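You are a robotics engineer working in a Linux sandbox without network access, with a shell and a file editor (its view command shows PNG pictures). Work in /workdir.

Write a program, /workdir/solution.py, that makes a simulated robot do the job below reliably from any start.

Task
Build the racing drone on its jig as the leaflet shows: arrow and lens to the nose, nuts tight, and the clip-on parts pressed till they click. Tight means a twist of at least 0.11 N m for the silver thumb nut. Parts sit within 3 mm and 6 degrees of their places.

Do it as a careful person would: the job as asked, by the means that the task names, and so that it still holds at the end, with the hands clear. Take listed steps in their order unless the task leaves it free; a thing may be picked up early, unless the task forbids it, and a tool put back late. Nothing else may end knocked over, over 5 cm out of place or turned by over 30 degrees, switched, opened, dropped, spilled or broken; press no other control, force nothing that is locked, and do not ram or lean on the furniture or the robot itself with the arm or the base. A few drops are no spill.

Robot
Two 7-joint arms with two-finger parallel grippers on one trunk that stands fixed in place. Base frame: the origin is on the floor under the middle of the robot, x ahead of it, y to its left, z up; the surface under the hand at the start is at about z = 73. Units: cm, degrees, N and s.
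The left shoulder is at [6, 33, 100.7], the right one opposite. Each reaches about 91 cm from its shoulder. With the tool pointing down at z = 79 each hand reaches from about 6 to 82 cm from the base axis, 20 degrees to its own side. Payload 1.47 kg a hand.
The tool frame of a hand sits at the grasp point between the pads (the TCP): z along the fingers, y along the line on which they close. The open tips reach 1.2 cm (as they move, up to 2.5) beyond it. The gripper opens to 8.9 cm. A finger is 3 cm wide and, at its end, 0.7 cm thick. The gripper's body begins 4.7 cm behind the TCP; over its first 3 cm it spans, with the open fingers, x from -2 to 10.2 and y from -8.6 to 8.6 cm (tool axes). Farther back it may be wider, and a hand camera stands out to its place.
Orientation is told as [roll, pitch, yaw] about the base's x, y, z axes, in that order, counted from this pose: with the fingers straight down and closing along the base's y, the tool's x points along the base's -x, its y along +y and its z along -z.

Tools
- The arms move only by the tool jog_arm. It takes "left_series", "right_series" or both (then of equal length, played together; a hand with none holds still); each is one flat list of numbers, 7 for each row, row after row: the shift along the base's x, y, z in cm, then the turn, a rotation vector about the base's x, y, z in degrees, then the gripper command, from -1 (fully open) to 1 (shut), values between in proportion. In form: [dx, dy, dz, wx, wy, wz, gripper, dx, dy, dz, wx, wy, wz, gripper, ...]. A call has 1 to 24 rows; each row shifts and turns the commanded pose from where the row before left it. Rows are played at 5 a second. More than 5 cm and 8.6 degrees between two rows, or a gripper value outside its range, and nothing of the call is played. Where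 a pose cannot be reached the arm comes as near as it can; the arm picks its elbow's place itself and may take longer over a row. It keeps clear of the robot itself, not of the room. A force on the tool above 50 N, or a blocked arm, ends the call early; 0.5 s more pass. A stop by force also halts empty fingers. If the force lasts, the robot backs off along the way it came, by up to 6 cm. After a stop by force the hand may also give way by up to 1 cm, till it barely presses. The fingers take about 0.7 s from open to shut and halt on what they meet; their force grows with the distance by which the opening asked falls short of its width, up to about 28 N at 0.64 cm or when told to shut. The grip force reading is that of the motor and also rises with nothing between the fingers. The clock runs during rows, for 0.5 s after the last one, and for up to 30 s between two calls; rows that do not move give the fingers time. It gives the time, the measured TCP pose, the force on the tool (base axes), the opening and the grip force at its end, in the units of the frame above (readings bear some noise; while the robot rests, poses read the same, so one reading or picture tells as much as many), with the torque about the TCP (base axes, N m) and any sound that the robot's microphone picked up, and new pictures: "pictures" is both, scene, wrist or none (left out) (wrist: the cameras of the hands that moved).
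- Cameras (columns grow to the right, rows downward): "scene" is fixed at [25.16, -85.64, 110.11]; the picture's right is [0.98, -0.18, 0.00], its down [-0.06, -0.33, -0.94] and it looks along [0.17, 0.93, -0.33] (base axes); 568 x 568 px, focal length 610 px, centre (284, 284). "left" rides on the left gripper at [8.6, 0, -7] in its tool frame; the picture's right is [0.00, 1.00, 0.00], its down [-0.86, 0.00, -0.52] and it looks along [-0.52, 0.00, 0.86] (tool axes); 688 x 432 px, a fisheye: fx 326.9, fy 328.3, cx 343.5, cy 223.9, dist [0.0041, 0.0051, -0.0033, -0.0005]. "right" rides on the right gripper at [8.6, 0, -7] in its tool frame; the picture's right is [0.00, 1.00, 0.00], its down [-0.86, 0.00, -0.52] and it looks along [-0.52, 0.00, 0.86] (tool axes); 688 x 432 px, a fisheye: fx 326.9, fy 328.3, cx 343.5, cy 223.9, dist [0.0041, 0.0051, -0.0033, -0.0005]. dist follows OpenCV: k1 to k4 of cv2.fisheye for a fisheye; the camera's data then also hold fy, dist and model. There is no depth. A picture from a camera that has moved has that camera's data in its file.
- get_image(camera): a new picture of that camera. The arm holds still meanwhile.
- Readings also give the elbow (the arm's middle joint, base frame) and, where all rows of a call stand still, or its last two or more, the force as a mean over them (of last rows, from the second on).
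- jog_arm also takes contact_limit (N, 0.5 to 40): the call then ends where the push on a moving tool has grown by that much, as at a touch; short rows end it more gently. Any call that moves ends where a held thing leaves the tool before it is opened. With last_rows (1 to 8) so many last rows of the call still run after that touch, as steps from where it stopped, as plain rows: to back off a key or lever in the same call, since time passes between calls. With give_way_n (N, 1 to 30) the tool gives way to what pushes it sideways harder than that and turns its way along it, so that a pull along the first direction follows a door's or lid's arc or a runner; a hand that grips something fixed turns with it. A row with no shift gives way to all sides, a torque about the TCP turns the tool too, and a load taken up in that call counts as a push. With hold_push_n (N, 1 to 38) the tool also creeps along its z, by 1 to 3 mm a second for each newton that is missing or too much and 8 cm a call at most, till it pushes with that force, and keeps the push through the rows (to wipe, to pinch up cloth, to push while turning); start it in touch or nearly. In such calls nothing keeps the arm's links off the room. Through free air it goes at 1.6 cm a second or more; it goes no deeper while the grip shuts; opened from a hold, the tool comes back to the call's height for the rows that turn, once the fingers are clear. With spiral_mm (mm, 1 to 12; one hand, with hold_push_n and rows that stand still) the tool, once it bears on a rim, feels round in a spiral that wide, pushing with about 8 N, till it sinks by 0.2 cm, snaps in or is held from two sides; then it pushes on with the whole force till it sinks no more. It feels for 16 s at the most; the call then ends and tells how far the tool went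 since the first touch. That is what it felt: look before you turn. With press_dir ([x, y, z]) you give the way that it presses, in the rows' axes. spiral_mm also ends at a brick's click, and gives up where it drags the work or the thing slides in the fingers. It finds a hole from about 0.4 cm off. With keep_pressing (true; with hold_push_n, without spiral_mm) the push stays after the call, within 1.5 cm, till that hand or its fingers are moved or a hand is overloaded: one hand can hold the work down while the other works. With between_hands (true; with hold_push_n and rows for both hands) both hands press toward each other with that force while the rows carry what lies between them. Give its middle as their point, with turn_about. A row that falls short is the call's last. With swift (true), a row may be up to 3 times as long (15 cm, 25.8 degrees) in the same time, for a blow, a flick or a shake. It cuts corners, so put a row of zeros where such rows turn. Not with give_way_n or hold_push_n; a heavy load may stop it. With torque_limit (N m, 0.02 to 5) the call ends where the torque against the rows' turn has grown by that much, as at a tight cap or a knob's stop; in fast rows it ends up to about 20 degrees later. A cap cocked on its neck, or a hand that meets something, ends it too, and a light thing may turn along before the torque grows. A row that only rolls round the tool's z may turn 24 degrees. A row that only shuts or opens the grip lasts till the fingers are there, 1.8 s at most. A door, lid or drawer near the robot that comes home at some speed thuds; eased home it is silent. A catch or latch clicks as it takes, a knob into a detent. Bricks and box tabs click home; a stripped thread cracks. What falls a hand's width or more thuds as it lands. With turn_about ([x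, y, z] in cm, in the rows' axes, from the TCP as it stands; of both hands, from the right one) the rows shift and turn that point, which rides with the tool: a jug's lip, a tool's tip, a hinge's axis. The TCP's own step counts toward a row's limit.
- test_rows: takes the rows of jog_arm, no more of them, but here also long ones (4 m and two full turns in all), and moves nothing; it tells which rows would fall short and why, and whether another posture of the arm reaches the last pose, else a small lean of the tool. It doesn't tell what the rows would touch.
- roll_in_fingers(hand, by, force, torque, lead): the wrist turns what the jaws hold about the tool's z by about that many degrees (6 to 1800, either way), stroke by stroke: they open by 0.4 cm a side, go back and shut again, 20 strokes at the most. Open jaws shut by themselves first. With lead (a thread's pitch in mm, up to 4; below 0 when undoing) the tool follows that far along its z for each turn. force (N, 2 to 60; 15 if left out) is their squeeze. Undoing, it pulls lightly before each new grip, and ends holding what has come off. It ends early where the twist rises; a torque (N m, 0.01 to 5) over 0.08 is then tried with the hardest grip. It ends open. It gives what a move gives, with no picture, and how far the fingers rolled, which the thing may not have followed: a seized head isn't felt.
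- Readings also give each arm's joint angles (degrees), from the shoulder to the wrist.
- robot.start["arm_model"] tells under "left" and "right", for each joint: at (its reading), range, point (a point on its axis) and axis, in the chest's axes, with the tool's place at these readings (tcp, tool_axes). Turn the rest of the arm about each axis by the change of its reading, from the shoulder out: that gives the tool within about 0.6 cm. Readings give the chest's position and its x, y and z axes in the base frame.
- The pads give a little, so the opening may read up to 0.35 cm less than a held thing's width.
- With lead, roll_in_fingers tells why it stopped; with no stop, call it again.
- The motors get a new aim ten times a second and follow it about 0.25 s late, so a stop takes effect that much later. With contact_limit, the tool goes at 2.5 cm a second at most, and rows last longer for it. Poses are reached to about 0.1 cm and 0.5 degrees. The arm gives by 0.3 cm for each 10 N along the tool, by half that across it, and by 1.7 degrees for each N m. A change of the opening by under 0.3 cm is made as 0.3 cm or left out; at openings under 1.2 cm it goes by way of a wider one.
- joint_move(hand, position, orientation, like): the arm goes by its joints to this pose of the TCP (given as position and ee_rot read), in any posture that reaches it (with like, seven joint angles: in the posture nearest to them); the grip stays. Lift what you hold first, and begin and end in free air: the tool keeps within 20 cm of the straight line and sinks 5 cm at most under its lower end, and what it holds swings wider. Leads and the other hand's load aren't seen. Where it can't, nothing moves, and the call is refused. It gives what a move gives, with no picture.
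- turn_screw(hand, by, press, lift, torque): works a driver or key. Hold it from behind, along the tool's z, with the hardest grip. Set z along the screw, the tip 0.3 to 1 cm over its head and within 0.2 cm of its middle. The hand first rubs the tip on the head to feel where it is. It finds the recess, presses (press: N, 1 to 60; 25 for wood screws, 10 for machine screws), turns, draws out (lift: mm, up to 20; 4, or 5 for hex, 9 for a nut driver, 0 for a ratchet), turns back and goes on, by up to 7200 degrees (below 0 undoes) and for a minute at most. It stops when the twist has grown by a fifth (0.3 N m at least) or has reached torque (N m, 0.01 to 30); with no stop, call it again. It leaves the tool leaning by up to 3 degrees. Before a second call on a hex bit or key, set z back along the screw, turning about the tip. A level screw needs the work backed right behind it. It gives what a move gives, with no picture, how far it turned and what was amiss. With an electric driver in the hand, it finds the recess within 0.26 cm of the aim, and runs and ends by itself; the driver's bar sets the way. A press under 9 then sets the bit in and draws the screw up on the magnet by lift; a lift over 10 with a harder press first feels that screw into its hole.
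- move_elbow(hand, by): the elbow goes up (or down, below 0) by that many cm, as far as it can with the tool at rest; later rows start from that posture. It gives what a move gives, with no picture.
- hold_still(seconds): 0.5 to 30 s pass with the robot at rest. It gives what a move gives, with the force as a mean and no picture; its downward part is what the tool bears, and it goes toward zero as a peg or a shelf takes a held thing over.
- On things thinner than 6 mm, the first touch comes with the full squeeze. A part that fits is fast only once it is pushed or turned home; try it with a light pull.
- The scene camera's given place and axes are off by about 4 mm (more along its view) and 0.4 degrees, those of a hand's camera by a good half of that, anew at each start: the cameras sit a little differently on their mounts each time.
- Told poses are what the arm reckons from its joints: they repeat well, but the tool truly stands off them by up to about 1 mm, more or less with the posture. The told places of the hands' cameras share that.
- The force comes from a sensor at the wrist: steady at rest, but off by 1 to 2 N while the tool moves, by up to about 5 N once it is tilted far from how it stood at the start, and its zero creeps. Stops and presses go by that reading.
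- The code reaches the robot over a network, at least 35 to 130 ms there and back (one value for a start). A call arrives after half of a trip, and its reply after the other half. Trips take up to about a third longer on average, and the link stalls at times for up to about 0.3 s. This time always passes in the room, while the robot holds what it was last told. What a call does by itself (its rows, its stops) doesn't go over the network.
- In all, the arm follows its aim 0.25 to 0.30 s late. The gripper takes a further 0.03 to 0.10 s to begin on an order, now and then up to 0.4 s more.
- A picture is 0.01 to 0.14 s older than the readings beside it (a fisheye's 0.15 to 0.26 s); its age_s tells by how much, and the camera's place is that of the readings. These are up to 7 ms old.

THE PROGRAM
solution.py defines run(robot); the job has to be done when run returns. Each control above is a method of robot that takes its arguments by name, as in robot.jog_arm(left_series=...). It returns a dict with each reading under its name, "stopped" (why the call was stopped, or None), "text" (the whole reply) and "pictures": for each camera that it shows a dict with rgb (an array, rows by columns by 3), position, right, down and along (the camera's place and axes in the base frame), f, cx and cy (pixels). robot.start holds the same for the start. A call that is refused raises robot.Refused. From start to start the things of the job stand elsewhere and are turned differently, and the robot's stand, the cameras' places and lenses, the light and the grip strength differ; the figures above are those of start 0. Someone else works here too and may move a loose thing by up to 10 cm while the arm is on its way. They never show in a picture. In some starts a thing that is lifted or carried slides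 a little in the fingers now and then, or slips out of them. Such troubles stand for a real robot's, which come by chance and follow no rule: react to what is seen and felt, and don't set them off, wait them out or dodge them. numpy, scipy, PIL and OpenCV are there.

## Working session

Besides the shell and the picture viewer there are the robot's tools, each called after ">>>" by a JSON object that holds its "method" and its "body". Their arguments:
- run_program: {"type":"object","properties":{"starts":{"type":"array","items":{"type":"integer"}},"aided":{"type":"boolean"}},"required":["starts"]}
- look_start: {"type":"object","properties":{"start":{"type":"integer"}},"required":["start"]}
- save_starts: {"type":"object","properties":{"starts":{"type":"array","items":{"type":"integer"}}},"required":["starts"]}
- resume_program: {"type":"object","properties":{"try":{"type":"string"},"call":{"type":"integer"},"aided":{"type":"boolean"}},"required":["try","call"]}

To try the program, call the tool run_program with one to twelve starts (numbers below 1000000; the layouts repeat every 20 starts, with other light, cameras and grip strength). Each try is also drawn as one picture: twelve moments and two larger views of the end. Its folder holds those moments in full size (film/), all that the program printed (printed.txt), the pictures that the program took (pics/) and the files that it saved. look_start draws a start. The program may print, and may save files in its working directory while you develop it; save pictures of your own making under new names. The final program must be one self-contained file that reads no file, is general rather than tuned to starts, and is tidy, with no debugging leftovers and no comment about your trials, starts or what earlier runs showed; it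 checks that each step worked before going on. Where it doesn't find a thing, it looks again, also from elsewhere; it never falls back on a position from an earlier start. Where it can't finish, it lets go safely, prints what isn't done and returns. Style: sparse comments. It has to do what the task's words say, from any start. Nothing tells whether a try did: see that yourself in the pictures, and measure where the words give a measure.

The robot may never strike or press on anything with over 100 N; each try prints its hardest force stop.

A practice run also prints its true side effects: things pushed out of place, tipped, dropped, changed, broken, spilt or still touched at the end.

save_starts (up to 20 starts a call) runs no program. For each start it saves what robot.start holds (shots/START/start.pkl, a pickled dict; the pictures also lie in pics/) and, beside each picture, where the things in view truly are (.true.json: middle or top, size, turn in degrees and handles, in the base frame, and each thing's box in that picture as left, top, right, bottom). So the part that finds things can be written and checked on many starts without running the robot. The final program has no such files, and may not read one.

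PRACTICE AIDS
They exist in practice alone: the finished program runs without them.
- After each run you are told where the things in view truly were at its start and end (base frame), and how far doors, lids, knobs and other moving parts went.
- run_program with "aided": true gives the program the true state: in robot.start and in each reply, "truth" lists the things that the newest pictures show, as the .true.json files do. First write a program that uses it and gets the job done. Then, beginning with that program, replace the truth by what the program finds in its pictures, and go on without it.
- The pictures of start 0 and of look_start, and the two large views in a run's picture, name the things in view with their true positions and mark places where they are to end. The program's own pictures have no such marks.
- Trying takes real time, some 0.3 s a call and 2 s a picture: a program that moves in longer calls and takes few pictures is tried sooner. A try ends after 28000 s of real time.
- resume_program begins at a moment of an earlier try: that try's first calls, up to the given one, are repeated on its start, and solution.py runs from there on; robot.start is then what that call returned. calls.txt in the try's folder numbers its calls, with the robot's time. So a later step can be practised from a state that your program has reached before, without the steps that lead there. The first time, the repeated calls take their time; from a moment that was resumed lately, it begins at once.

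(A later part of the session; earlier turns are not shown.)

```bash
cd /workdir && cat src/f_task.py
```

```text
# ---------------------------------------------------------------- the job

LOOSE = [0.5, 0.5, 0.5, 1, 1, 3]
HIGH, CLEAR = 14.0, 9.5


class Bench:
    def __init__(self, robot):
        self.readings = dict(robot.start)
        self.hands = [Hand(robot, self.readings, side) for side in ('left', 'right')]
        self.active = None
        self.level = 73.0
        self.table = self.jig = None
        self.loose, self.built, self.fixed = [], [], []
        self.steps = leaflet_steps()

    # ------------------------------------------------------------ getting about

    def park(self, hand):
        return pose([22, 60 * np.sign(hand.shoulder[1]), self.level + 36], tool(180))

    def use(self, hand):
        if self.active not in (None, hand):
            self.swing(self.active, self.park(self.active))
        self.active = hand

    def height(self, T, bulk):
        return carry(T, bulk)[:, 2].min() - self.level

    def raised(self, T, bulk, height=CLEAR):
        """The pose, or the nearest above it at which all of the bulk is this high over the table."""
        return shifted(T, Z * max(0.0, height - self.height(T, bulk)))

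    def leaflet_room(self, T, bulk):
        return 9.0 if self.table is None else self.table.leaflet.clearance(carry(T, bulk)).min()

    def route(self, hand, start, goal, bulk, height=CLEAR):
        """Up, across and down to the goal, round or over the leaflet."""
        up, over = self.raised(start, bulk, height), self.raised(goal, bulk, height)
        back = [shifted(T, -heading(hand.bearing(T)) * max(hand.distance(T) - 40, 0)) for T in (up, over)]
        high = [self.raised(T, bulk, height + 24) for T in (up, over)]
        for via in ([], back[:1], back[1:], back, high):
            stops = [up] + via + [over]
            across = [self.raised(T, bulk, height) for a, b in zip(stops, stops[1:]) for T in hand.path(a, b)]
            if all(self.leaflet_room(T, bulk) > 2.0 for T in across[:-1]):
                break
        poses = hand.path(start, up) + [up] if up[2, 3] > start[2, 3] + 0.3 else []
        return poses + across + ([over] + hand.path(over, goal) if over[2, 3] > goal[2, 3] + 0.01 else [])

    def travel(self, hand, goal, height=CLEAR):
        if not hand.follow(self.route(hand, hand.aim, goal, hand.bulk(), height), rest=2):
            raise Trouble('the arm was stopped on its way')

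    def swing(self, hand, goal):
        """Takes the empty hand to a pose high over the table, by its joints where that way is clear."""
        self.use(hand)
        bulk = hand.bulk()
        if self.height(hand.T, bulk) < HIGH - 0.7:
            hand.go(self.raised(hand.aim, bulk, HIGH))
        first, last = hand.read('joint angles'), hand.posture(goal)
        way = [] if last is None else [hand.forward(q)[0] for q in np.linspace(first, last, 14)]
        if way and all(self.leaflet_room(T, bulk) > 3 and self.height(T, bulk) > 11 for T in way):
            if hand.jump(goal):
                return
        self.travel(hand, goal, HIGH)

    def look_down(self, hand, spot, height):
        """A picture with the spot well in view, clear of the fingers."""
        for yaw, pitch in ((180, 15), (180, 31), (135, 15), (225, 15), (90, 15), (270, 15)):
            R = tool(yaw, pitch)
            T = pose(np.r_[spot[:2], self.level + height] - R @ CAMERA, R)
            if hand.posture(T) is not None and hand.distance(T) > 17:
                self.swing(hand, T)
                return hand.look()
        return None

    def nearest(self, spot):
        return min(self.hands, key=lambda hand: norm((hand.shoulder - spot)[:2]))

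    # ------------------------------------------------------------ looking

    def screens(self, view, things=(), load=None):
        out = [(fingers(view.gap), view.tcp, 0.12)] + [(t.kind.shape, t.T, 0.08) for t in things]
        return out + ([(load.kind.shape, view.tcp @ load.T, 0.12)] if load else [])

    def match(self, shape, view, guess, sigma, spans, screens=()):
        """Fits the shape after a search that reaches as far as spans along and about the guess's axes."""
        start, spans = guess, np.array(spans, float)
        for scale, width in ((1.0, 2.5), (0.25, 1.2)):
            outline = Outline(view, shape, start, screens, 250)
            if len(outline.points):
                start = nudged(start, search([outline], np.c_[spans, spans / ([7] * 3 + [4] * 3)] * scale, width))
        return Fit(shape, [view], guess, sigma, lambda _: screens, start)

    def find_jig(self):
        for x, y in ((52, 8), (40, 8), (64, 8), (52, 30), (52, -15)):
            view = self.look_down(self.nearest(np.array([x, y, 0])), (x, y), 42)
            found = sightings([view], self.level, [JIG]) if view else []
            if found and found[0].score > 0.4:
                self.jig = Thing(JIG, self.match(JIG.shape, view, found[0].T, [1, 1, 0.02, 0.01, 0.01, 5],
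                                                 flat(0.8, 6), self.screens(view)).T)
                return
        raise Trouble('the jig is not to be seen')

    def feel_table(self, hand):
        """The table's height beside the jig, as this arm reckons it."""
        space = self.table.space(self.others(None))
        places = np.dstack([self.table.xy, np.full(space.shape, self.level)])[::4, ::4][space[::4, ::4] > 3]
        hand.order, bulk = 1.5, hand.bulk(1.5)
        tried = []
        for place in sorted(places, key=lambda p: norm(p - self.jig.place) + 0.3 * hand.distance(pose(p))):
            T = self.raised(pose(place, tool(hand.bearing(pose(place)) + 180)), bulk, 0)
            if any(norm(place - p) < 6 for p in tried) or self.room(hand, T, 1.5, self.others(None)) < 1:
                continue
            self.swing(hand, self.raised(T, bulk, HIGH))
            hand.go(shifted(T, Z * 4.5))
            touched = hand.lower(6, [4, 4.5, 5, 5.5], 3)
            level = self.level + self.height(hand.T, hand.bulk())
            hand.go(self.raised(T, bulk, HIGH))
            tried.append(place)
            if (touched and level < self.level + 0.3) or len(tried) > 2:
                return level
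        return self.level

    def calibrate(self, hand):
        """Finds how the camera sits on the hand, from the jig seen from several sides and from its own fingers."""
        jig = pose([*self.jig.place[:2], self.feel_table(hand)], yaw_of(self.jig.T))
        hand.open(WIDEST)
        views = []
        for twist, pitch in ((-135, 0), (-70, 20), (0, 0), (0, 40), (70, 20), (135, 0)):
            R = tool(hand.bearing(jig) + 180 + twist, pitch)
            T = pose(carry(jig, [0, 0, 2]) - R @ (CAMERA + 23 * rot(Y * 10) @ SIGHT), R)
            T = self.raised(T, hand.bulk(), HIGH)
            if hand.reaches(T) and self.leaflet_room(T, hand.bulk()) > 2:
                self.swing(hand, T)
                views.append(hand.look())
        hand.jig, told = jig, hand.mount
        for reach in (0.8, 0.2):
            fits = [(v, self.match(JIG.shape, v, hand.jig, LOOSE, flat(reach, 2), self.screens(v)), None, [0.04, 0.06])
                    for v in views]
            fits += [(v, self.match(fingers(v.gap), v, v.tcp, [0.1] * 3 + [0.3] * 3, flat(0.15, 0)), v.tcp, [0.07, 0.2])
                     for v in views if reach < 0.5]
            terms = [(v.tcp @ told, inv(v.cam) @ fit.T, known,
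                      np.linalg.inv(np.linalg.cholesky(fit.cov + np.diag(np.repeat(noise, 3) ** 2))))
                     for v, fit, known, noise in fits if fit.support > 0.45]

            def misses(x):
                return np.hstack([weight @ offset(nudged(cam, x[:6]) @ seen, nudged(jig, x[6:]) if at is None else at)
                                  for cam, seen, at, weight in terms] + [x / ([0.3] * 6 + [1, 1, 0.02, 0.03, 0.03, 2])])

            x = least_squares(misses, np.zeros(12), loss='soft_l1', diff_step=1e-4).x
            hand.mount, hand.jig = nudged(told, x[:6]), nudged(jig, x[6:] * [1, 1, 1, 0, 0, 1])
            self.note('cal', hand.side, len(terms), x[:6], hand.jig[:3, 3], jig[2, 3].round(2), np.sqrt(np.mean(misses(x) ** 2)).round(2))

    def survey(self):
        """Looks over the whole table, and from other places too if that doesn't show all the parts still to go in."""
        wanted = Counter(step.kind for step in self.steps if step.part is None)
        views, found = [], []
        rounds = ([(11, -36), (-13, -36), (-13, -12), (11, -12), (11, 12), (-13, 12), (-13, 36), (11, 36)],
                  [(0, 46), (18, 24), (-2, 24), (-20, 24), (-20, 0), (19, 0), (18, -24), (-2, -24), (-20, -24), (0, -46)])
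        for spots, height in zip(rounds, (42, 34)):
            spots = carry(self.jig.T, np.c_[spots, np.zeros(len(spots))])
            new = [self.look_down(self.nearest(spot), spot, height) for spot in spots]
            new = [view for view in new if view]
            views += new
            if self.table is None:
                self.table = Table(views, self.level, self.jig.T)
            self.table.update(views)
            found = sorted(found + sightings(new, self.level, wanted), key=lambda t: -t.score)
            self.loose = self.table.sort_out(found, wanted, [self.jig] + self.built + self.fixed)
            if sum(thing.score > 0.5 for thing in self.loose) == sum(wanted.values()):
                break
        for thing in self.loose:
            self.refine(thing.view, thing, 0.8)
        self.note('survey', len(self.loose), 'of', sum(wanted.values()), len(views))

    def start(self):
        for hand in self.hands:
            hand.open(WIDEST)
            if not hand.jump(self.park(hand)):
                self.travel(hand, self.park(hand))
        self.find_jig()
        self.survey()
        for hand in self.hands[::-1]:
            self.calibrate(hand)
        self.jig.T = nudged(self.hands[0].jig, offset(self.hands[0].jig, self.hands[1].jig) / 2)
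        self.level = self.table.level = self.jig.T[2, 3]
        for thing in self.loose:
            thing.T = shifted(thing.T, Z * (self.level - thing.place[2]))
            self.refine(thing.view, thing, 0.5)

    # ------------------------------------------------------------ choosing a grip

    def effort(self, hand, T):
        return max(abs(hand.distance(T) - 46) - 12, 0) / 6 + max(abs(hand.twist(T)) - 100, 0) / 25

    def room(self, hand, T, gap, things):
        """The fingers' clearance at this pose; below 0 if the hand can't get there."""
        bulk = hand.bulk(gap)
        if not (hand.reaches(T) and hand.reaches(self.raised(T, bulk))) or self.leaflet_room(T, bulk) < 1.0:
            return -1.0
        if self.height(T, BODY.corners) < 1.0:
            return -1.0
        tips, body = hand_clearance(T, gap, things)
        return tips if body > 0.5 else -1.0

    def others(self, thing):
        return [t for t in self.loose + self.fixed + self.built + [self.jig] if t is not thing]

    def pick_cost(self, hand, thing, grip):
        """How awkward it is to take the thing with this grip; None if that can't be done."""
        room = self.room(hand, thing.lying @ grip.T, grip.width + 1.0, self.others(thing))
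        if room < 0.1 or (hand, grip) in thing.barred:
            return None
        return 4 * max(0.8 - room, 0)

    def choose(self, thing, step):
        """The easiest (cost, hand, grip, goal) that takes the thing straight to its place, or None."""
        base = step.host.part.T if step.host else self.jig.T
        options = []
        for hand in self.hands:
            for grip in (g for g in GRIPS[thing.kind] if g.builds):
                pick = thing.lying @ grip.T
                for goal in step.goals:
                    put = base @ goal @ inv(thing.kind.lies) @ grip.T
                    cost = self.effort(hand, pick) + self.effort(hand, put) + abs(grip.pitch) / 3
                    options.append((cost + abs(hand.twist(pick) - hand.twist(put)) / 300, hand, grip, goal, put))
        best, extra = None, {}
        for cost, hand, grip, goal, put in sorted(options, key=lambda o: o[0]):
            if best and cost >= best[0]:
                break
            if (hand, grip) not in extra:
                extra[hand, grip] = self.pick_cost(hand, thing, grip)
            if extra[hand, grip] is None or (best and cost + extra[hand, grip] >= best[0]):
                continue
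            if self.room(hand, put, grip.width + 0.4, self.built + [self.jig]) > -0.3:
                best = cost + extra[hand, grip], hand, grip, goal
        return best

    def clearing(self, hand, load, width, step, but=None):
        """A pose on the bare table at which the hand can set its load down, and from which it can go in."""
        kind, others = load.kind, self.others(but)
        space = self.table.space(others)
        places = np.dstack([self.table.xy, np.full(space.shape, self.level)])[::8, ::8][space[::8, ::8] > 2.5]
        middle = kind.lying_shape.cloud.mean(0) * [1, 1, 0]
        costs = [abs(hand.distance(pose(p)) - 46) + 0.6 * norm(p - self.jig.place) for p in places]
        tried, spare = [], None
        for place in places[np.argsort(costs)]:
            if len(tried) > 25 or any(norm(place - p) < 5 for p in tried):
                continue
            things = [Thing(kind, pose(place, float(yaw)) @ pose(-middle) @ kind.lies) for yaw in range(0, 360, 45)]
            things = [t for t in things if space[tuple(self.table.cells(t.cloud).T)].min() > 1.5
                      and self.table.leaflet.clearance(t.cloud).min() > 3]
            tried += [place] if things else []
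            options = []
            for thing in things:
                T = thing.T @ inv(load.T)
                if self.room(hand, T, width + 1.0, others) > 0.5:
                    spare = spare or thing
                    choice = self.choose(thing, step)
                    options += [(choice[0] + self.effort(hand, T), thing)] if choice else []
            if options:
                return min(options, key=lambda o: o[0])[1]
        return spare

    # ------------------------------------------------------------ taking a part

    def spot(self, view, thing, reach=4.0):
        """Updates a loose thing's pose from a close view; tells whether it is still there."""
        kind = thing.kind
        plan = Plan([view], self.level, thing.place, kind.radius + reach + 1, 0.12)
        found = [t for t in plan.find(kind, 0.25) if norm(t.place - thing.place) < reach]
        if not found:
            return False
        best = max(found, key=lambda t: t.score - 0.1 * norm(t.place - thing.place))
        was = yaw_of(thing.lying)
        thing.T = pose(best.place, was + wrap(yaw_of(best.lying) - was, kind.period)) @ kind.lies
        return self.refine(view, thing, 0.5) > 0.3

    def refine(self, view, thing, reach):
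        """Fits a lying thing's edges to the view; returns the share of them that match."""
        kind = thing.kind
        fit = self.match(kind.lying_shape, view, thing.lying, [reach, reach, 0.03, 0.1, 0.1, 6],
                         flat(reach, 0 if kind is NUT else 8), self.screens(view))
        self.note('spot', thing, fit, thing.score)
        if fit.support > 0.3:
            thing.T = pose(fit.T[:3, 3], yaw_of(fit.T)) @ kind.lies
        return fit.support

    def note(self, *args):
        pass

    def pick(self, hand, thing, grip, target):
        """Takes the thing, once it is sure that the arm can bring it to the target pose."""
        self.swing(hand, self.raised(thing.lying @ grip.T, hand.bulk(WIDEST), HIGH))
        if hand.gap < WIDEST - 0.3:
            hand.open(WIDEST)
        if not self.spot(hand.look(), thing):
            raise Trouble(f'the {thing.kind.name} is no longer where it was')
        T = thing.lying @ grip.T
        hand.order = gap = min(grip.width + 1.0, WIDEST)
        bulk = hand.bulk(gap)
        loaded = np.vstack([bulk, carry(inv(T), thing.cloud)])
        if not hand.can_follow(hand.path(hand.aim, T) + self.route(hand, T, target @ inv(thing.T) @ T, loaded)):
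            thing.barred.add((hand, grip))
            raise Trouble(f"the arm can't make the way with the {thing.kind.name}")
        if not hand.settle(self.raised(T, bulk, 4.2), within=0.1):
            raise Trouble('the hand met something')
        floor, rise = shifted(T, -Z * self.height(T, bulk)), 0.0
        if min(hand_clearance(floor, gap, self.others(None))) > 0.05:
            depth = hand.aim[2, 3] - floor[2, 3]
            hand.lower(depth + 0.45, [depth], 3)
            rise = hand.T[2, 3] - floor[2, 3]
            self.note('touch', hand, rise, offset(floor, hand.T))
            if rise > 0.3:
                raise Trouble('the fingers met something')
        elif hand.lower(hand.aim[2, 3] - T[2, 3], [], 3):
            raise Trouble('the fingers met something')
        hand.go(shifted(T, Z * rise))
        before = hand.T
        hand.shut()
        if abs(hand.gap - grip.width) > 0.25:
            raise Trouble(f'the grip on the {thing.kind.name} is amiss')
        self.loose.remove(thing)
        self.table.vacate(thing)
        hand.load, hand.width = Thing(thing.kind, inv(shifted(before, -Z * rise)) @ thing.T), grip.width
        self.note('grip', hand, hand.load.T, inv(grip.T) @ thing.kind.lies)

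    def put_down(self, hand, thing):
        """Sets the load down on the table, where it is to lie as this thing."""
        T = thing.T @ inv(hand.load.T)
        T = shifted(T, Z * max(0.0, -self.height(T, hand.bulk())))
        self.travel(hand, shifted(T, Z * 4))
        hand.lower(4.5, [4], 4)
        if hand.T[2, 3] > T[2, 3] + 0.5:
            self.table.bare &= ~self.table.footprint([thing])
            raise Trouble('something is in the way on the table')
        hand.open(hand.width + 1.0)
        self.loose.append(thing)
        hand.go(self.raised(hand.aim, hand.bulk(), HIGH))

    def fetch(self, thing, step):
        """Moves a thing that can't go straight in to a better place; tells whether there was a way to."""
        holds = [(self.effort(hand, thing.lying @ grip.T) + abs(grip.pitch) / 5, hand, grip)
                 for hand in self.hands for grip in GRIPS[thing.kind]]
        holds = [(cost, self.pick_cost(hand, thing, grip), hand, grip) for cost, hand, grip in holds]
        holds = sorted((h for h in holds if h[1] is not None), key=lambda h: h[0] + h[1])
        for _, _, hand, grip in holds[:3]:
            moved = self.clearing(hand, Thing(thing.kind, inv(grip.T) @ thing.kind.lies), grip.width, step, thing)
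            if moved:
                self.note('fetch', thing.kind.name, hand.side, grip.pitch, thing.place, moved.place, yaw_of(moved.lying))
                self.pick(hand, thing, grip, moved.T)
                self.put_down(hand, moved)
                return True
        return False

    def see_load(self, hand, view):
        """Finds how the part sits in the fingers now."""
        load = hand.load
        middle = pose((0, 0, tip_reach(hand.width) - 0.5))
        shape = Shape().add(load.kind.shape, inv(middle) @ load.T)
        guess, screens = view.tcp @ middle, self.screens(view)
        near = self.match(shape, view, guess, [0.12, 0.1, 0.04, 0.5, 0.6, 1.5], flat(0.3, 1.5), screens)
        wide = self.match(shape, view, guess, [0.6, 0.1, 0.6, 0.7, 8, 1.5], [1.0, 0, 1.0, 0, 12, 0], screens)
        self.note('load', near, offset(guess, near.T), wide, offset(guess, wide.T))
        fit = wide if wide.support > near.support + 0.1 else near
        load.T = inv(view.tcp) @ fit.T @ inv(middle) @ load.T

    # ------------------------------------------------------------ putting a part in

    def see_base(self, hand, view, step):
        """The pose of the jig or part that takes this step's part, as this view shows it."""
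        jig = self.match(JIG.shape, view, hand.jig, [0.12, 0.12, 0.08, 0.12, 0.12, 0.2], flat(0.2, 0),
                         self.screens(view, self.built, hand.load))
        self.note('jig', jig, offset(hand.jig, jig.T))
        if step.host is None:
            return jig.T
        host = step.host.part
        guess = jig.T @ inv(self.jig.T) @ host.T
        fit = self.match(host.kind.shape, view, guess, [0.08, 0.08, 0.03, 0.3, 0.3, 1.0], flat(0.2, 1),
                         self.screens(view, [t for t in self.built if t is not host], hand.load))
        self.note('host', fit, offset(guess, fit.T))
        return fit.T

    def insert(self, hand, step, goal):
        """Lowers the held part over its post or into its socket and makes it fast; returns its place as seen."""
        entry = step.entries[0]
        seat = (hand.jig @ inv(self.jig.T) @ step.host.part.T if step.host else hand.jig) @ goal

        def over(height):
            return seat @ pose((0, 0, height)) @ inv(hand.load.T)

        def left():
            return carry(inv(seat) @ hand.T, hand.load.T[:3, 3])[2]

        hover = entry + max(2.0, norm(split_turn(over(0))[1]) / 6)
        self.travel(hand, over(hover))
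        for attempt in range(4):
            view = hand.look()
            self.see_load(hand, view)
            seat = self.see_base(hand, view, step) @ goal
            hand.settle(over(entry + 0.5), hand.load.T[:3, 3])
            self.note('aligned', offset(seat, hand.T @ hand.load.T))
            clicks, start = hand.clicks, left()
            hand.lower(start + 0.45, [start - z for z in step.entries + [step.stop]], 5)
            self.note('lowered', offset(seat, hand.T @ hand.load.T), hand.force)
            if left() > step.stop + 0.15 and (attempt or left() < entry - 0.2):
                hand.press(10, spiral_mm=3)
                self.note('felt', offset(seat, hand.T @ hand.load.T), hand.force)
                if step.stop + 0.15 < left() < entry - 0.2:
                    hand.lower(left() + 0.45, [left() - step.stop], 8)
            if left() < step.stop + 0.2:
                for force in (15, 24, 33) if step.clips else ():
                    if hand.clicks == clicks:
                        hand.press(force)
                        self.note('pressed', force, hand.clicks - clicks, offset(seat, hand.T @ hand.load.T))
                if not step.clips or hand.clicks > clicks:
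                    return seat
            hand.go(shifted(hand.aim, Z * (entry + 0.6 - left())))
            hand.go(over(hover), rest=2)
        raise Trouble(f"the {step.kind.name} won't go on")

    def screw(self, hand):
        hand.load, rolled = None, 0.0
        for _ in range(6):
            reply = hand.call('roll_in_fingers', hand=hand.side, by=1800, force=15, torque=0.16, lead=0.8)
            hand.aim = hand.T
            rolled += reply.get('fingers rolled', 0)
            if reply['stopped']:
                break
        self.note('rolled', rolled)

    def install(self, step):
        things = sorted((t for t in self.loose if t.kind is step.kind), key=lambda t: norm(t.place - self.jig.place))
        for thing in things:
            choice = self.choose(thing, step)
            if choice:
                break
        else:
            if not any(self.fetch(thing, step) for thing in things):
                raise Trouble(f'no {step.kind.name} is within reach')
            return
        _, hand, grip, goal = choice
        self.note('step', step.kind.name, hand.side, grip.pitch)
        target = (step.host.part.T if step.host else self.jig.T) @ goal
        self.pick(hand, thing, grip, target)
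        seat = self.insert(hand, step, goal)
        if step.kind is NUT:
            self.screw(hand)
        hand.open(grip.width + 0.6)
        hand.go(self.raised(hand.aim, hand.bulk(), CLEAR + 1), rest=2)
        thing.T = target
        self.built.append(thing)
        step.part = thing
        hand.open(WIDEST)
        view = hand.look()
        fit = self.match(thing.kind.shape, view, seat, [0.3, 0.3, 0.2, 1, 1, 3], flat(0.5, 4), self.screens(view, self.built[:-1]))
        self.note('check', fit, offset(seat, fit.T))
```

```bash
cd /workdir && cat dev/h_base.py dev/h_e2.py dev/h_e3.py dev/o1.py dev/v1.py dev/build.py; ls runs/017_start1 runs/017_start4
```

```text
import pickle, time, io, sys, traceback
np.set_printoptions(precision=2,suppress=True,linewidth=190)
PICS=[]; TAG=['']; CALLS=[0]
LOG=open('log.txt','w')
def say(*a):
    s=' '.join(str(x) for x in a); LOG.write('# '+s+'\n'); LOG.flush()
def look(self):
    p=self.robot.get_image(camera=self.side)['pictures'][self.side]; CALLS[0]+=1
    p=dict(p,tcp=self.T[:3,3],R=self.T[:3,:3],gap=self.gap,hand=self.side,tag=TAG[0],mount=self.mount.copy(),q=self.read('joint angles'),call=CALLS[0],load=self.load and (self.load.kind.name,self.load.T.copy())); PICS.append(p)
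    v=View(p,self); v.index=len(PICS)-1; LOG.write('%d pic %d\n'%(CALLS[0],v.index))
    return v
Hand.look=look; Hand.force=property(lambda s:s.read("force"))
_call=Hand.call
def call(self,name,**k):
    try: r=_call(self,name,**k); CALLS[0]+=1
    except self.robot.Refused as e:
        say('REFUSED',name,str(e)[:300]); raise
    LOG.write('%d %s %s %s -> %s %s F%s M%s gap %.2f %s\n'%(CALLS[0],self.side,name,{a:(b if 'series' not in a else len(b)//7) for a,b in k.items() if a not in('like','orientation','position','hand')},self.T[:3,3],self.read('ee_rot'),self.force,self.read('moment'),self.gap,(r.get('stopped') or '')[:200].replace('; the commanded pose now lies on the row\'s line, as far along as the tool got','').replace('the force on the tool changed by as much as was asked','TOUCH')))
    t=[l for l in r['text'].split('\n') if l and not l.startswith(('left_','right_','chest','clock','stopped in')) and 'joints allow' not in l]
    if name=='roll_in_fingers' or 'heard' in r['text']: t.append(str({k:v for k,v in r.items() if not k.startswith(('left','right','chest','text','pic'))}))
    if t: LOG.write('    '+' | '.join(t)[:600]+'\n')
    LOG.flush()
    return r
Hand.call=call
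def note(self,what,*a):
    if what=='spot' and a[0].view is not None and sys._getframe(2).f_code.co_name!='spot': LOG.write('  refine %s %.2f sup %.2f %s %.1f\n'%(a[0].kind.name,a[2],a[1].support,a[1].T[:3,3],yaw_of(a[1].T)))
    elif what=='spot': say('spot',a[0].kind.name,'score %.2f sup %.2f'%(a[2],a[1].support),a[1].T[:3,3],'%.1f'%yaw_of(a[1].T))
    elif what=='touch': say('touch %.2f'%a[1],a[2])
    elif what=='grip': say('grip gap %.2f'%a[0].gap,offset(a[2],a[1]))
    else: say(what,*['sup %.2f/%d'%(x.support,x.count) if isinstance(x,Fit) else x for x in a])
Bench.note=note
def kinds():
    ks=[v for v in globals().values() if isinstance(v,Kind)]+list(ARMS.values())+list(PROPELLERS.values())
    return {getattr(k,'key',k.name):k for k in ks}
def dump(b,name):
    th=lambda t:(getattr(t.kind,'key',t.kind.name),t.T,t.score)
    d=dict(calls=CALLS[0],readings={k:v for k,v in b.readings.items() if k!='pictures'},level=b.level,jig=b.jig.T,active=b.active and b.active.side,
      loose=[th(t) for t in b.loose],built=[th(t) for t in b.built],fixed=[th(t) for t in b.fixed],parts=[b.built.index(s.part) if s.part else None for s in b.steps],
      table={k:(v.solids if k=='leaflet' else v) for k,v in vars(b.table).items()},
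      hands=[{k:(v and th(v) if k=='load' else v) for k,v in vars(h).items() if k not in('robot','readings','reply')} for h in b.hands])
    pickle.dump(d,open(name,'wb')); say('STATE',name,'call',CALLS[0])
def undump(robot,name):
    d=pickle.load(open(name,'rb')); K=kinds(); th=lambda t:Thing(K[t[0]],t[1],t[2])
    b=Bench.__new__(Bench); b.readings=d['readings']; b.level=d['level']; b.jig=Thing(JIG,d['jig']); b.hands=[]; CALLS[0]=d['calls']
    if robot: b.readings.update({k:v for k,v in robot.start.items() if k!='pictures'})
    for hd in d['hands']:
        h=Hand.__new__(Hand); vars(h).update(hd); h.robot=robot; h.readings=b.readings; h.load=hd['load'] and th(hd['load']); b.hands.append(h)
    b.active=next((h for h in b.hands if h.side==d['active']),None)
    b.loose,b.built,b.fixed=[[th(t) for t in d[k]] for k in('loose','built','fixed')]
    b.steps=leaflet_steps()
    for s,i in zip(b.steps,d['parts']): s.part=None if i is None else b.built[i]
    b.table=Table.__new__(Table); vars(b.table).update(d['table']); L=Shape(); L.solids=d['table']['leaflet']; b.table.leaflet=L
    return b
RESUME=None; UPTO=19
def run(robot):
    t0=time.time()
    try:
        if RESUME: b=undump(robot,RESUME)
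        else:
            b=Bench(robot); b.start(); dump(b,'s0.pkl')
        for i,step in enumerate(b.steps[:UPTO]):
            if step.part: continue
            for k in range(4):
                try: b.install(step)
                except Trouble as e:
                    say('TROUBLE',e)
                    if b.active.load: raise
                    b.active.open(b.active.gap+.6); b.swing(b.active,b.raised(b.active.aim,b.active.bulk(),HIGH)); b.active.open(WIDEST); b.survey()
                if step.part: break
            else: raise Trouble('gave up')
            dump(b,'s%d.pkl'%(i+1))
    except Exception: print(traceback.format_exc()[-400:])
    finally: pickle.dump(PICS,open('pics.pkl','wb')); print('real',time.time()-t0)
_screw=Bench.screw
def screw(self,hand):
    _screw(self,hand)
    if sum(t.kind is NUT for t in self.built)==0 and STRIP:
        for tq in (.16,.2,.25,.3,.36,.45):
            r=hand.call('roll_in_fingers', hand=hand.side, by=90, force=15, torque=tq, lead=0.8); hand.aim=hand.T
Bench.screw=screw
STRIP=True
import sys,os; sys.path.insert(0,'/workdir/dev')
from dv import *
loadsrc(globals())
os.chdir('/tmp'); exec(open('/workdir/dev/h_base.py').read()); os.chdir('/workdir')
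exec(open('/workdir/dev/o1.py').read())
run,state,idx=sys.argv[1],sys.argv[2],[int(a) for a in sys.argv[3:]]
b=undump(None,f'runs/{run}/{state}.pkl'); P=pickle.load(open(f'runs/{run}/pics.pkl','rb')); K=kinds(); ims=[]
for i in idx:
    p=P[i]; v=mkV(globals())(p); hand=[h for h in b.hands if h.side==p['hand']][0]
    load=Thing(K[p['load'][0]],p['load'][1]); hand.load=load; hand.width=p['gap']
    b.see_load(hand,v)
    jig=b.match(JIG.shape, v, hand.jig, [0.12, 0.12, 0.08, 0.12, 0.12, 0.2], flat(0.2, 0), b.screens(v, b.built, hand.load))
    print(offset(hand.jig,jig.T),jig.support,np.sqrt(np.diag(jig.cov)))
    o=Outline(v,load.kind.shape,v.tcp@load.T,b.screens(v))
    ims+=[draw(v,jig.outlines,640,box=[[44,0],[644,432]]),draw(v,[o],640,pad=40)]
save('/tmp/v.png',sheet(ims,2))
import glob,sys
s=''.join(open(f).read() for f in sorted(glob.glob('/workdir/src/*.py')))
for h in sys.argv[1:]: s+='\n\n'+open('/workdir/dev/'+h).read()
compile(s,'solution.py','exec'); open('/workdir/solution.py','w').write(s); print(len(s.split('\n')),'lines')
runs/017_start1:
calls.txt
film
film.png
log.txt
pics
pics.pkl
printed.txt
s0.pkl
s1.pkl
s2.pkl
s3.pkl
s4.pkl
s5.pkl
s6.pkl
s7.pkl
solution.py

runs/017_start4:
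calls.txt
film
film.png
log.txt
pics
pics.pkl
printed.txt
s0.pkl
s1.pkl
s10.pkl
s11.pkl
s12.pkl
s13.pkl
s14.pkl
s15.pkl
s16.pkl
s17.pkl
s18.pkl
s19.pkl
s2.pkl
s3.pkl
s4.pkl
s5.pkl
s6.pkl
s7.pkl
s8.pkl
s9.pkl
solution.py
```

```bash
cd /workdir && for s in 2 3 4; do echo == $s; grep -A2 roll_in runs/017_start$s/log.txt | grep -v '^--' | head -34 | cut -c1-420; done | head -70
```

```text
== 2
294 left roll_in_fingers {'by': 1800, 'force': 15, 'torque': 0.16, 'lead': 0.8} -> [40.73  0.41 82.01] [  0.   -0.9 -60.9] F[0.  0.  0.5] M[ 0.04  0.01 -0.02] gap 2.59 
    fingers rolled: 1020.0 | strokes: 7 | {'stopped': None, 'clock': 597.4, 'fingers rolled': 1020.0, 'strokes': 7}
295 left roll_in_fingers {'by': 1800, 'force': 15, 'torque': 0.16, 'lead': 0.8} -> [40.76  0.33 81.97] [ -0.6  -0.6 -61.7] F[-0.1  0.2  0.6] M[ 0.    0.   -0.01] gap 2.59 
    fingers rolled: 1080.0 | strokes: 7 | {'stopped': None, 'clock': 665.0, 'fingers rolled': 1080.0, 'strokes': 7}
296 left roll_in_fingers {'by': 1800, 'force': 15, 'torque': 0.16, 'lead': 0.8} -> [40.79  0.37 81.97] [-0.1  0.5 67.9] F[-0.1  0.2  0.5] M[-0.01  0.    0.  ] gap 2.59 the twist at the wrist rose to the torque asked for
    fingers rolled: 100.0 | strokes: 3 | stopped: the twist at the wrist rose to the torque asked for | {'stopped': 'the twist at the wrist rose to the torque asked for', 'clock': 688.1, 'fingers rolled': 100.0, 'strokes': 3}
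# rolled 2200.0
297 left roll_in_fingers {'by': 90, 'force': 15, 'torque': 0.16, 'lead': 0.8} -> [40.8   0.43 81.96] [-0.1  0.6 63.2] F[-0.3  0.1  0.3] M[ 0.02 -0.03 -0.01] gap 2.59 the twist at the wrist rose to the torque asked for
    fingers rolled: 1.0 | strokes: 2 | stopped: the twist at the wrist rose to the torque asked for | {'stopped': 'the twist at the wrist rose to the torque asked for', 'clock': 699.2, 'fingers rolled': 1.0, 'strokes': 2}
298 left roll_in_fingers {'by': 90, 'force': 15, 'torque': 0.2, 'lead': 0.8} -> [40.83  0.48 81.97] [-0.2  0.7 57.3] F[-0.1  0.   0.7] M[ 0.03 -0.01  0.  ] gap 2.59 the twist at the wrist rose to the torque asked for
    fingers rolled: 1.0 | strokes: 2 | stopped: the twist at the wrist rose to the torque asked for | {'stopped': 'the twist at the wrist rose to the torque asked for', 'clock': 710.4, 'fingers rolled': 1.0, 'strokes': 2}
299 left roll_in_fingers {'by': 90, 'force': 15, 'torque': 0.25, 'lead': 0.8} -> [40.84  0.48 81.97] [-0.1  0.7 49.7] F[-0.1  0.1  0.7] M[0.02 0.   0.  ] gap 2.59 the twist at the wrist rose to the torque asked for
    fingers rolled: 1.0 | strokes: 2 | stopped: the twist at the wrist rose to the torque asked for | {'stopped': 'the twist at the wrist rose to the torque asked for', 'clock': 721.3, 'fingers rolled': 1.0, 'strokes': 2}
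300 left roll_in_fingers {'by': 90, 'force': 15, 'torque': 0.3, 'lead': 0.8} -> [40.91  0.31 81.98] [ -0.8  -0.1 -39.9] F[0.  0.4 1.1] M[-0.04  0.01  0.01] gap 2.59 
    fingers rolled: 90.0 | strokes: 2 | {'stopped': None, 'clock': 729.5, 'fingers rolled': 90.0, 'strokes': 2}
301 left roll_in_fingers {'by': 90, 'force': 15, 'torque': 0.36, 'lead': 0.8} -> [40.84  0.35 82.  ] [ -0.6   0.3 -10.2] F[0.1 0.2 0.3] M[0.02 0.03 0.  ] gap 2.69 
    fingers rolled: 90.0 | strokes: 2 | {'stopped': None, 'clock': 749.0, 'fingers rolled': 90.0, 'strokes': 2}
302 left roll_in_fingers {'by': 90, 'force': 15, 'torque': 0.45, 'lead': 0.8} -> [40.8   0.31 82.06] [ -0.7   0.  -39.5] F[0.4 0.3 0.5] M[0.   0.06 0.  ] gap 2.69 
    fingers rolled: 90.0 | strokes: 2 | {'stopped': None, 'clock': 763.2, 'fingers rolled': 90.0, 'strokes': 2}
303 left jog_arm {'left_series': 2} -> [40.8   0.31 82.06] [ -0.7   0.  -39.5] F[0.3 0.4 0.6] M[-0.03  0.05  0.  ] gap 2.40 
319 right roll_in_fingers {'by': 1800, 'force': 15, 'torque': 0.16, 'lead': 0.8} -> [46.18  0.31 82.01] [-0.1  0.  29.6] F[0.  0.3 0.7] M[-0.03 -0.01  0.01] gap 2.69 
    fingers rolled: 1170.0 | strokes: 7 | {'stopped': None, 'clock': 850.5, 'fingers rolled': 1170.0, 'strokes': 7}
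320 right roll_in_fingers {'by': 1800, 'force': 15, 'torque': 0.16, 'lead': 0.8} -> [46.2   0.37 81.76] [  1.   -0.1 125.5] F[-0.1  0.   0.5] M[0.01 0.   0.01] gap 2.59 the twist at the wrist rose to the torque asked for
    fingers rolled: 1019.0 | strokes: 8 | stopped: the twist at the wrist rose to the torque asked for | {'stopped': 'the twist at the wrist rose to the torque asked for', 'clock': 925.9, 'fingers rolled': 1019.0, 'strokes': 8}
# rolled 2189.0
337 left roll_in_fingers {'by': 1800, 'force': 15, 'torque': 0.16, 'lead': 0.8} -> [46.12  5.73 81.92] [ -0.2  -0.3 -50.9] F[-0.4  0.6  0.5] M[-0.07 -0.03  0.  ] gap 2.81 
    fingers rolled: 1190.0 | strokes: 7 | {'stopped': None, 'clock': 1016.0, 'fingers rolled': 1190.0, 'strokes': 7}
338 left roll_in_fingers {'by': 1800, 'force': 15, 'torque': 0.16, 'lead': 0.8} -> [46.09  5.72 81.81] [-0.5 -0.1 52.3] F[-0.3  0.6  0.5] M[-0.05 -0.01  0.01] gap 2.81 the twist at the wrist rose to the torque asked for
    fingers rolled: 993.0 | strokes: 8 | stopped: the twist at the wrist rose to the torque asked for | {'stopped': 'the twist at the wrist rose to the torque asked for', 'clock': 1091.2, 'fingers rolled': 993.0, 'strokes': 8}
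# rolled 2183.0
355 right roll_in_fingers {'by': 1800, 'force': 15, 'torque': 0.16, 'lead': 0.8} -> [40.73  5.65 82.12] [ 0.6  0.6 39.4] F[ 0.2  0.1 -0.1] M[-0.02  0.04  0.01] gap 2.69 
    fingers rolled: 1130.0 | strokes: 7 | {'stopped': None, 'clock': 1178.4, 'fingers rolled': 1130.0, 'strokes': 7}
356 right roll_in_fingers {'by': 1800, 'force': 15, 'torque': 0.16, 'lead': 0.8} -> [40.87  5.64 81.91] [  1.   -0.3 112.5] F[ 0.4 -0.2  0.2] M[0.04 0.08 0.01] gap 2.59 the twist at the wrist rose to the torque asked for
    fingers rolled: 1044.0 | strokes: 8 | stopped: the twist at the wrist rose to the torque asked for | {'stopped': 'the twist at the wrist rose to the torque asked for', 'clock': 1253.4, 'fingers rolled': 1044.0, 'strokes': 8}
== 3
277 left roll_in_fingers {'by': 1800, 'force': 15, 'torque': 0.16, 'lead': 0.8} -> [40.83 -4.62 81.87] [  0.1  -0.7 -60.1] F[ 1.1 -0.3  0.1] M[0.05 0.18 0.01] gap 2.59 
    fingers rolled: 1050.0 | strokes: 7 | {'stopped': None, 'clock': 589.7, 'fingers rolled': 1050.0, 'strokes': 7}
278 left roll_in_fingers {'by': 1800, 'force': 15, 'torque': 0.16, 'lead': 0.8} -> [40.73 -4.51 81.61] [ -0.5  -0.3 -60.4] F[ 1.3 -0.5  0.3] M[0.08 0.2  0.01] gap 2.59 
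    fingers rolled: 1080.0 | strokes: 7 | {'stopped': None, 'clock': 657.5, 'fingers rolled': 1080.0, 'strokes': 7}
279 left roll_in_fingers {'by': 1800, 'force': 15, 'torque': 0.16, 'lead': 0.8} -> [40.78 -4.56 81.62] [  0.5   0.2 110.5] F[ 1.4 -0.2  0.2] M[0.02 0.23 0.01] gap 2.59 the twist at the wrist rose to the torque asked for
    fingers rolled: 61.0 | strokes: 2 | stopped: the twist at the wrist rose to the torque asked for | {'stopped': 'the twist at the wrist rose to the torque asked for', 'clock': 679.7, 'fingers rolled': 61.0, 'strokes': 2}
# rolled 2191.0
280 left roll_in_fingers {'by': 90, 'force': 15, 'torque': 0.16, 'lead': 0.8} -> [40.78 -4.61 81.63] [  0.4   0.3 105.2] F[ 1.3 -0.3  0.2] M[0.04 0.21 0.01] gap 2.59 the twist at the wrist rose to the torque asked for
    fingers rolled: 1.0 | strokes: 2 | stopped: the twist at the wrist rose to the torque asked for | {'stopped': 'the twist at the wrist rose to the torque asked for', 'clock': 690.6, 'fingers rolled': 1.0, 'strokes': 2}
281 left roll_in_fingers {'by': 90, 'force': 15, 'torque': 0.2, 'lead': 0.8} -> [40.8  -4.64 81.62] [ 0.4  0.3 98.3] F[1.2 0.  0. ] M[0.   0.2  0.01] gap 2.59 the twist at the wrist rose to the torque asked for
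    fingers rolled: 1.0 | strokes: 2 | stopped: the twist at the wrist rose to the torque asked for | {'stopped': 'the twist at the wrist rose to the torque asked for', 'clock': 701.8, 'fingers rolled': 1.0, 'strokes': 2}
282 left roll_in_fingers {'by': 90, 'force': 15, 'torque': 0.25, 'lead': 0.8} -> [40.82 -4.66 81.63] [ 0.3  0.4 89.5] F[1.4 0.  0.1] M[0.   0.23 0.  ] gap 2.59 the twist at the wrist rose to the torque asked for
    fingers rolled: 1.0 | strokes: 2 | stopped: the twist at the wrist rose to the torque asked for | {'stopped': 'the twist at the wrist rose to the torque asked for', 'clock': 713.2, 'fingers rolled': 1.0, 'strokes': 2}
283 left roll_in_fingers {'by': 90, 'force': 15, 'torque': 0.3, 'lead': 0.8} -> [40.8  -4.68 81.63] [ 0.3  0.5 80.9] F[ 1.4 -0.1  0.2] M[0.   0.23 0.01] gap 2.59 the twist at the wrist rose to the torque asked for
    fingers rolled: 1.0 | strokes: 2 | stopped: the twist at the wrist rose to the torque asked for | {'stopped': 'the twist at the wrist rose to the torque asked for', 'clock': 724.8, 'fingers rolled': 1.0, 'strokes': 2}
284 left roll_in_fingers {'by': 90, 'force': 15, 'torque': 0.36, 'lead': 0.8} -> [40.71 -4.53 81.63] [-0.5  0.5 -9. ] F[1.1 0.  0.1] M[-0.02  0.18  0.02] gap 2.59 
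    fingers rolled: 90.0 | strokes: 2 | {'stopped': None, 'clock': 732.4, 'fingers rolled': 90.0, 'strokes': 2}
285 left roll_in_fingers {'by': 90, 'force': 15, 'torque': 0.45, 'lead': 0.8} -> [40.74 -4.54 81.63] [ -0.6  -0.1 -38.7] F[ 1.2 -0.1  0.4] M[0.   0.2  0.01] gap 2.67 
    fingers rolled: 90.0 | strokes: 2 | {'stopped': None, 'clock': 746.1, 'fingers rolled': 90.0, 'strokes': 2}
286 left jog_arm {'left_series': 2} -> [40.74 -4.54 81.63] [ -0.6  -0.1 -38.7] F[ 1.1 -0.1  0.4] M[0.01 0.18 0.01] gap 2.35 
303 right roll_in_fingers {'by': 1800, 'force': 15, 'torque': 0.16, 'lead': 0.8} -> [46.05 -4.6  81.92] [ 0.2  0.1 18.8] F[1.1 0.3 0.1] M[-0.08  0.16  0.01] gap 2.59 
    fingers rolled: 1180.0 | strokes: 7 | {'stopped': None, 'clock': 844.5, 'fingers rolled': 1180.0, 'strokes': 7}
304 right roll_in_fingers {'by': 1800, 'force': 15, 'torque': 0.16, 'lead': 0.8} -> [46.13 -4.66 81.63] [  0.1  -0.1 134.2] F[1.1 0.  0.2] M[-0.04  0.15  0.02] gap 2.59 the twist at the wrist rose to the torque asked for
    fingers rolled: 993.0 | strokes: 8 | stopped: the twist at the wrist rose to the torque asked for | {'stopped': 'the twist at the wrist rose to the torque asked for', 'clock': 919.9, 'fingers rolled': 993.0, 'strokes': 8}
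# rolled 2173.0
320 right roll_in_fingers {'by': 1800, 'force': 15, 'torque': 0.16, 'lead': 0.8} -> [46.13  0.69 81.93] [ 0.6  0.5 29.4] F[0.9 0.3 0. ] M[-0.06  0.12  0.02] gap 2.75 
    fingers rolled: 1140.0 | strokes: 7 | {'stopped': None, 'clock': 1004.9, 'fingers rolled': 1140.0, 'strokes': 7}
321 right roll_in_fingers {'by': 1800, 'force': 15, 'torque': 0.16, 'lead': 0.8} -> [46.12  0.74 81.68] [  0.6  -0.5 122.2] F[1.1 0.  0.7] M[-0.02  0.16  0.02] gap 2.67 the twist at the wrist rose to the torque asked for
    fingers rolled: 1011.0 | strokes: 8 | stopped: the twist at the wrist rose to the torque asked for | {'stopped': 'the twist at the wrist rose to the torque asked for', 'clock': 1079.9, 'fingers rolled': 1011.0, 'strokes': 8}
# rolled 2151.0
338 right roll_in_fingers {'by': 1800, 'force': 15, 'torque': 0.16, 'lead': 0.8} -> [40.72  0.86 82.01] [-2.   2.1 69.1] F[ 0.9 -0.4  0.3] M[0.02 0.13 0.01] gap 2.59 
    fingers rolled: 1130.0 | strokes: 7 | {'stopped': None, 'clock': 1170.2, 'fingers rolled': 1130.0, 'strokes': 7}
339 right roll_in_fingers {'by': 1800, 'force': 15, 'torque': 0.16, 'lead': 0.8} -> [40.63  0.92 81.69] [  0.7   2.9 130.9] F[ 1.1 -0.3  0.3] M[0.01 0.17 0.01] gap 2.59 the twist at the wrist rose to the torque asked for
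    fingers rolled: 1044.0 | strokes: 8 | stopped: the twist at the wrist rose to the torque asked for | {'stopped': 'the twist at the wrist rose to the torque asked for', 'clock': 1247.9, 'fingers rolled': 1044.0, 'strokes': 8}
```

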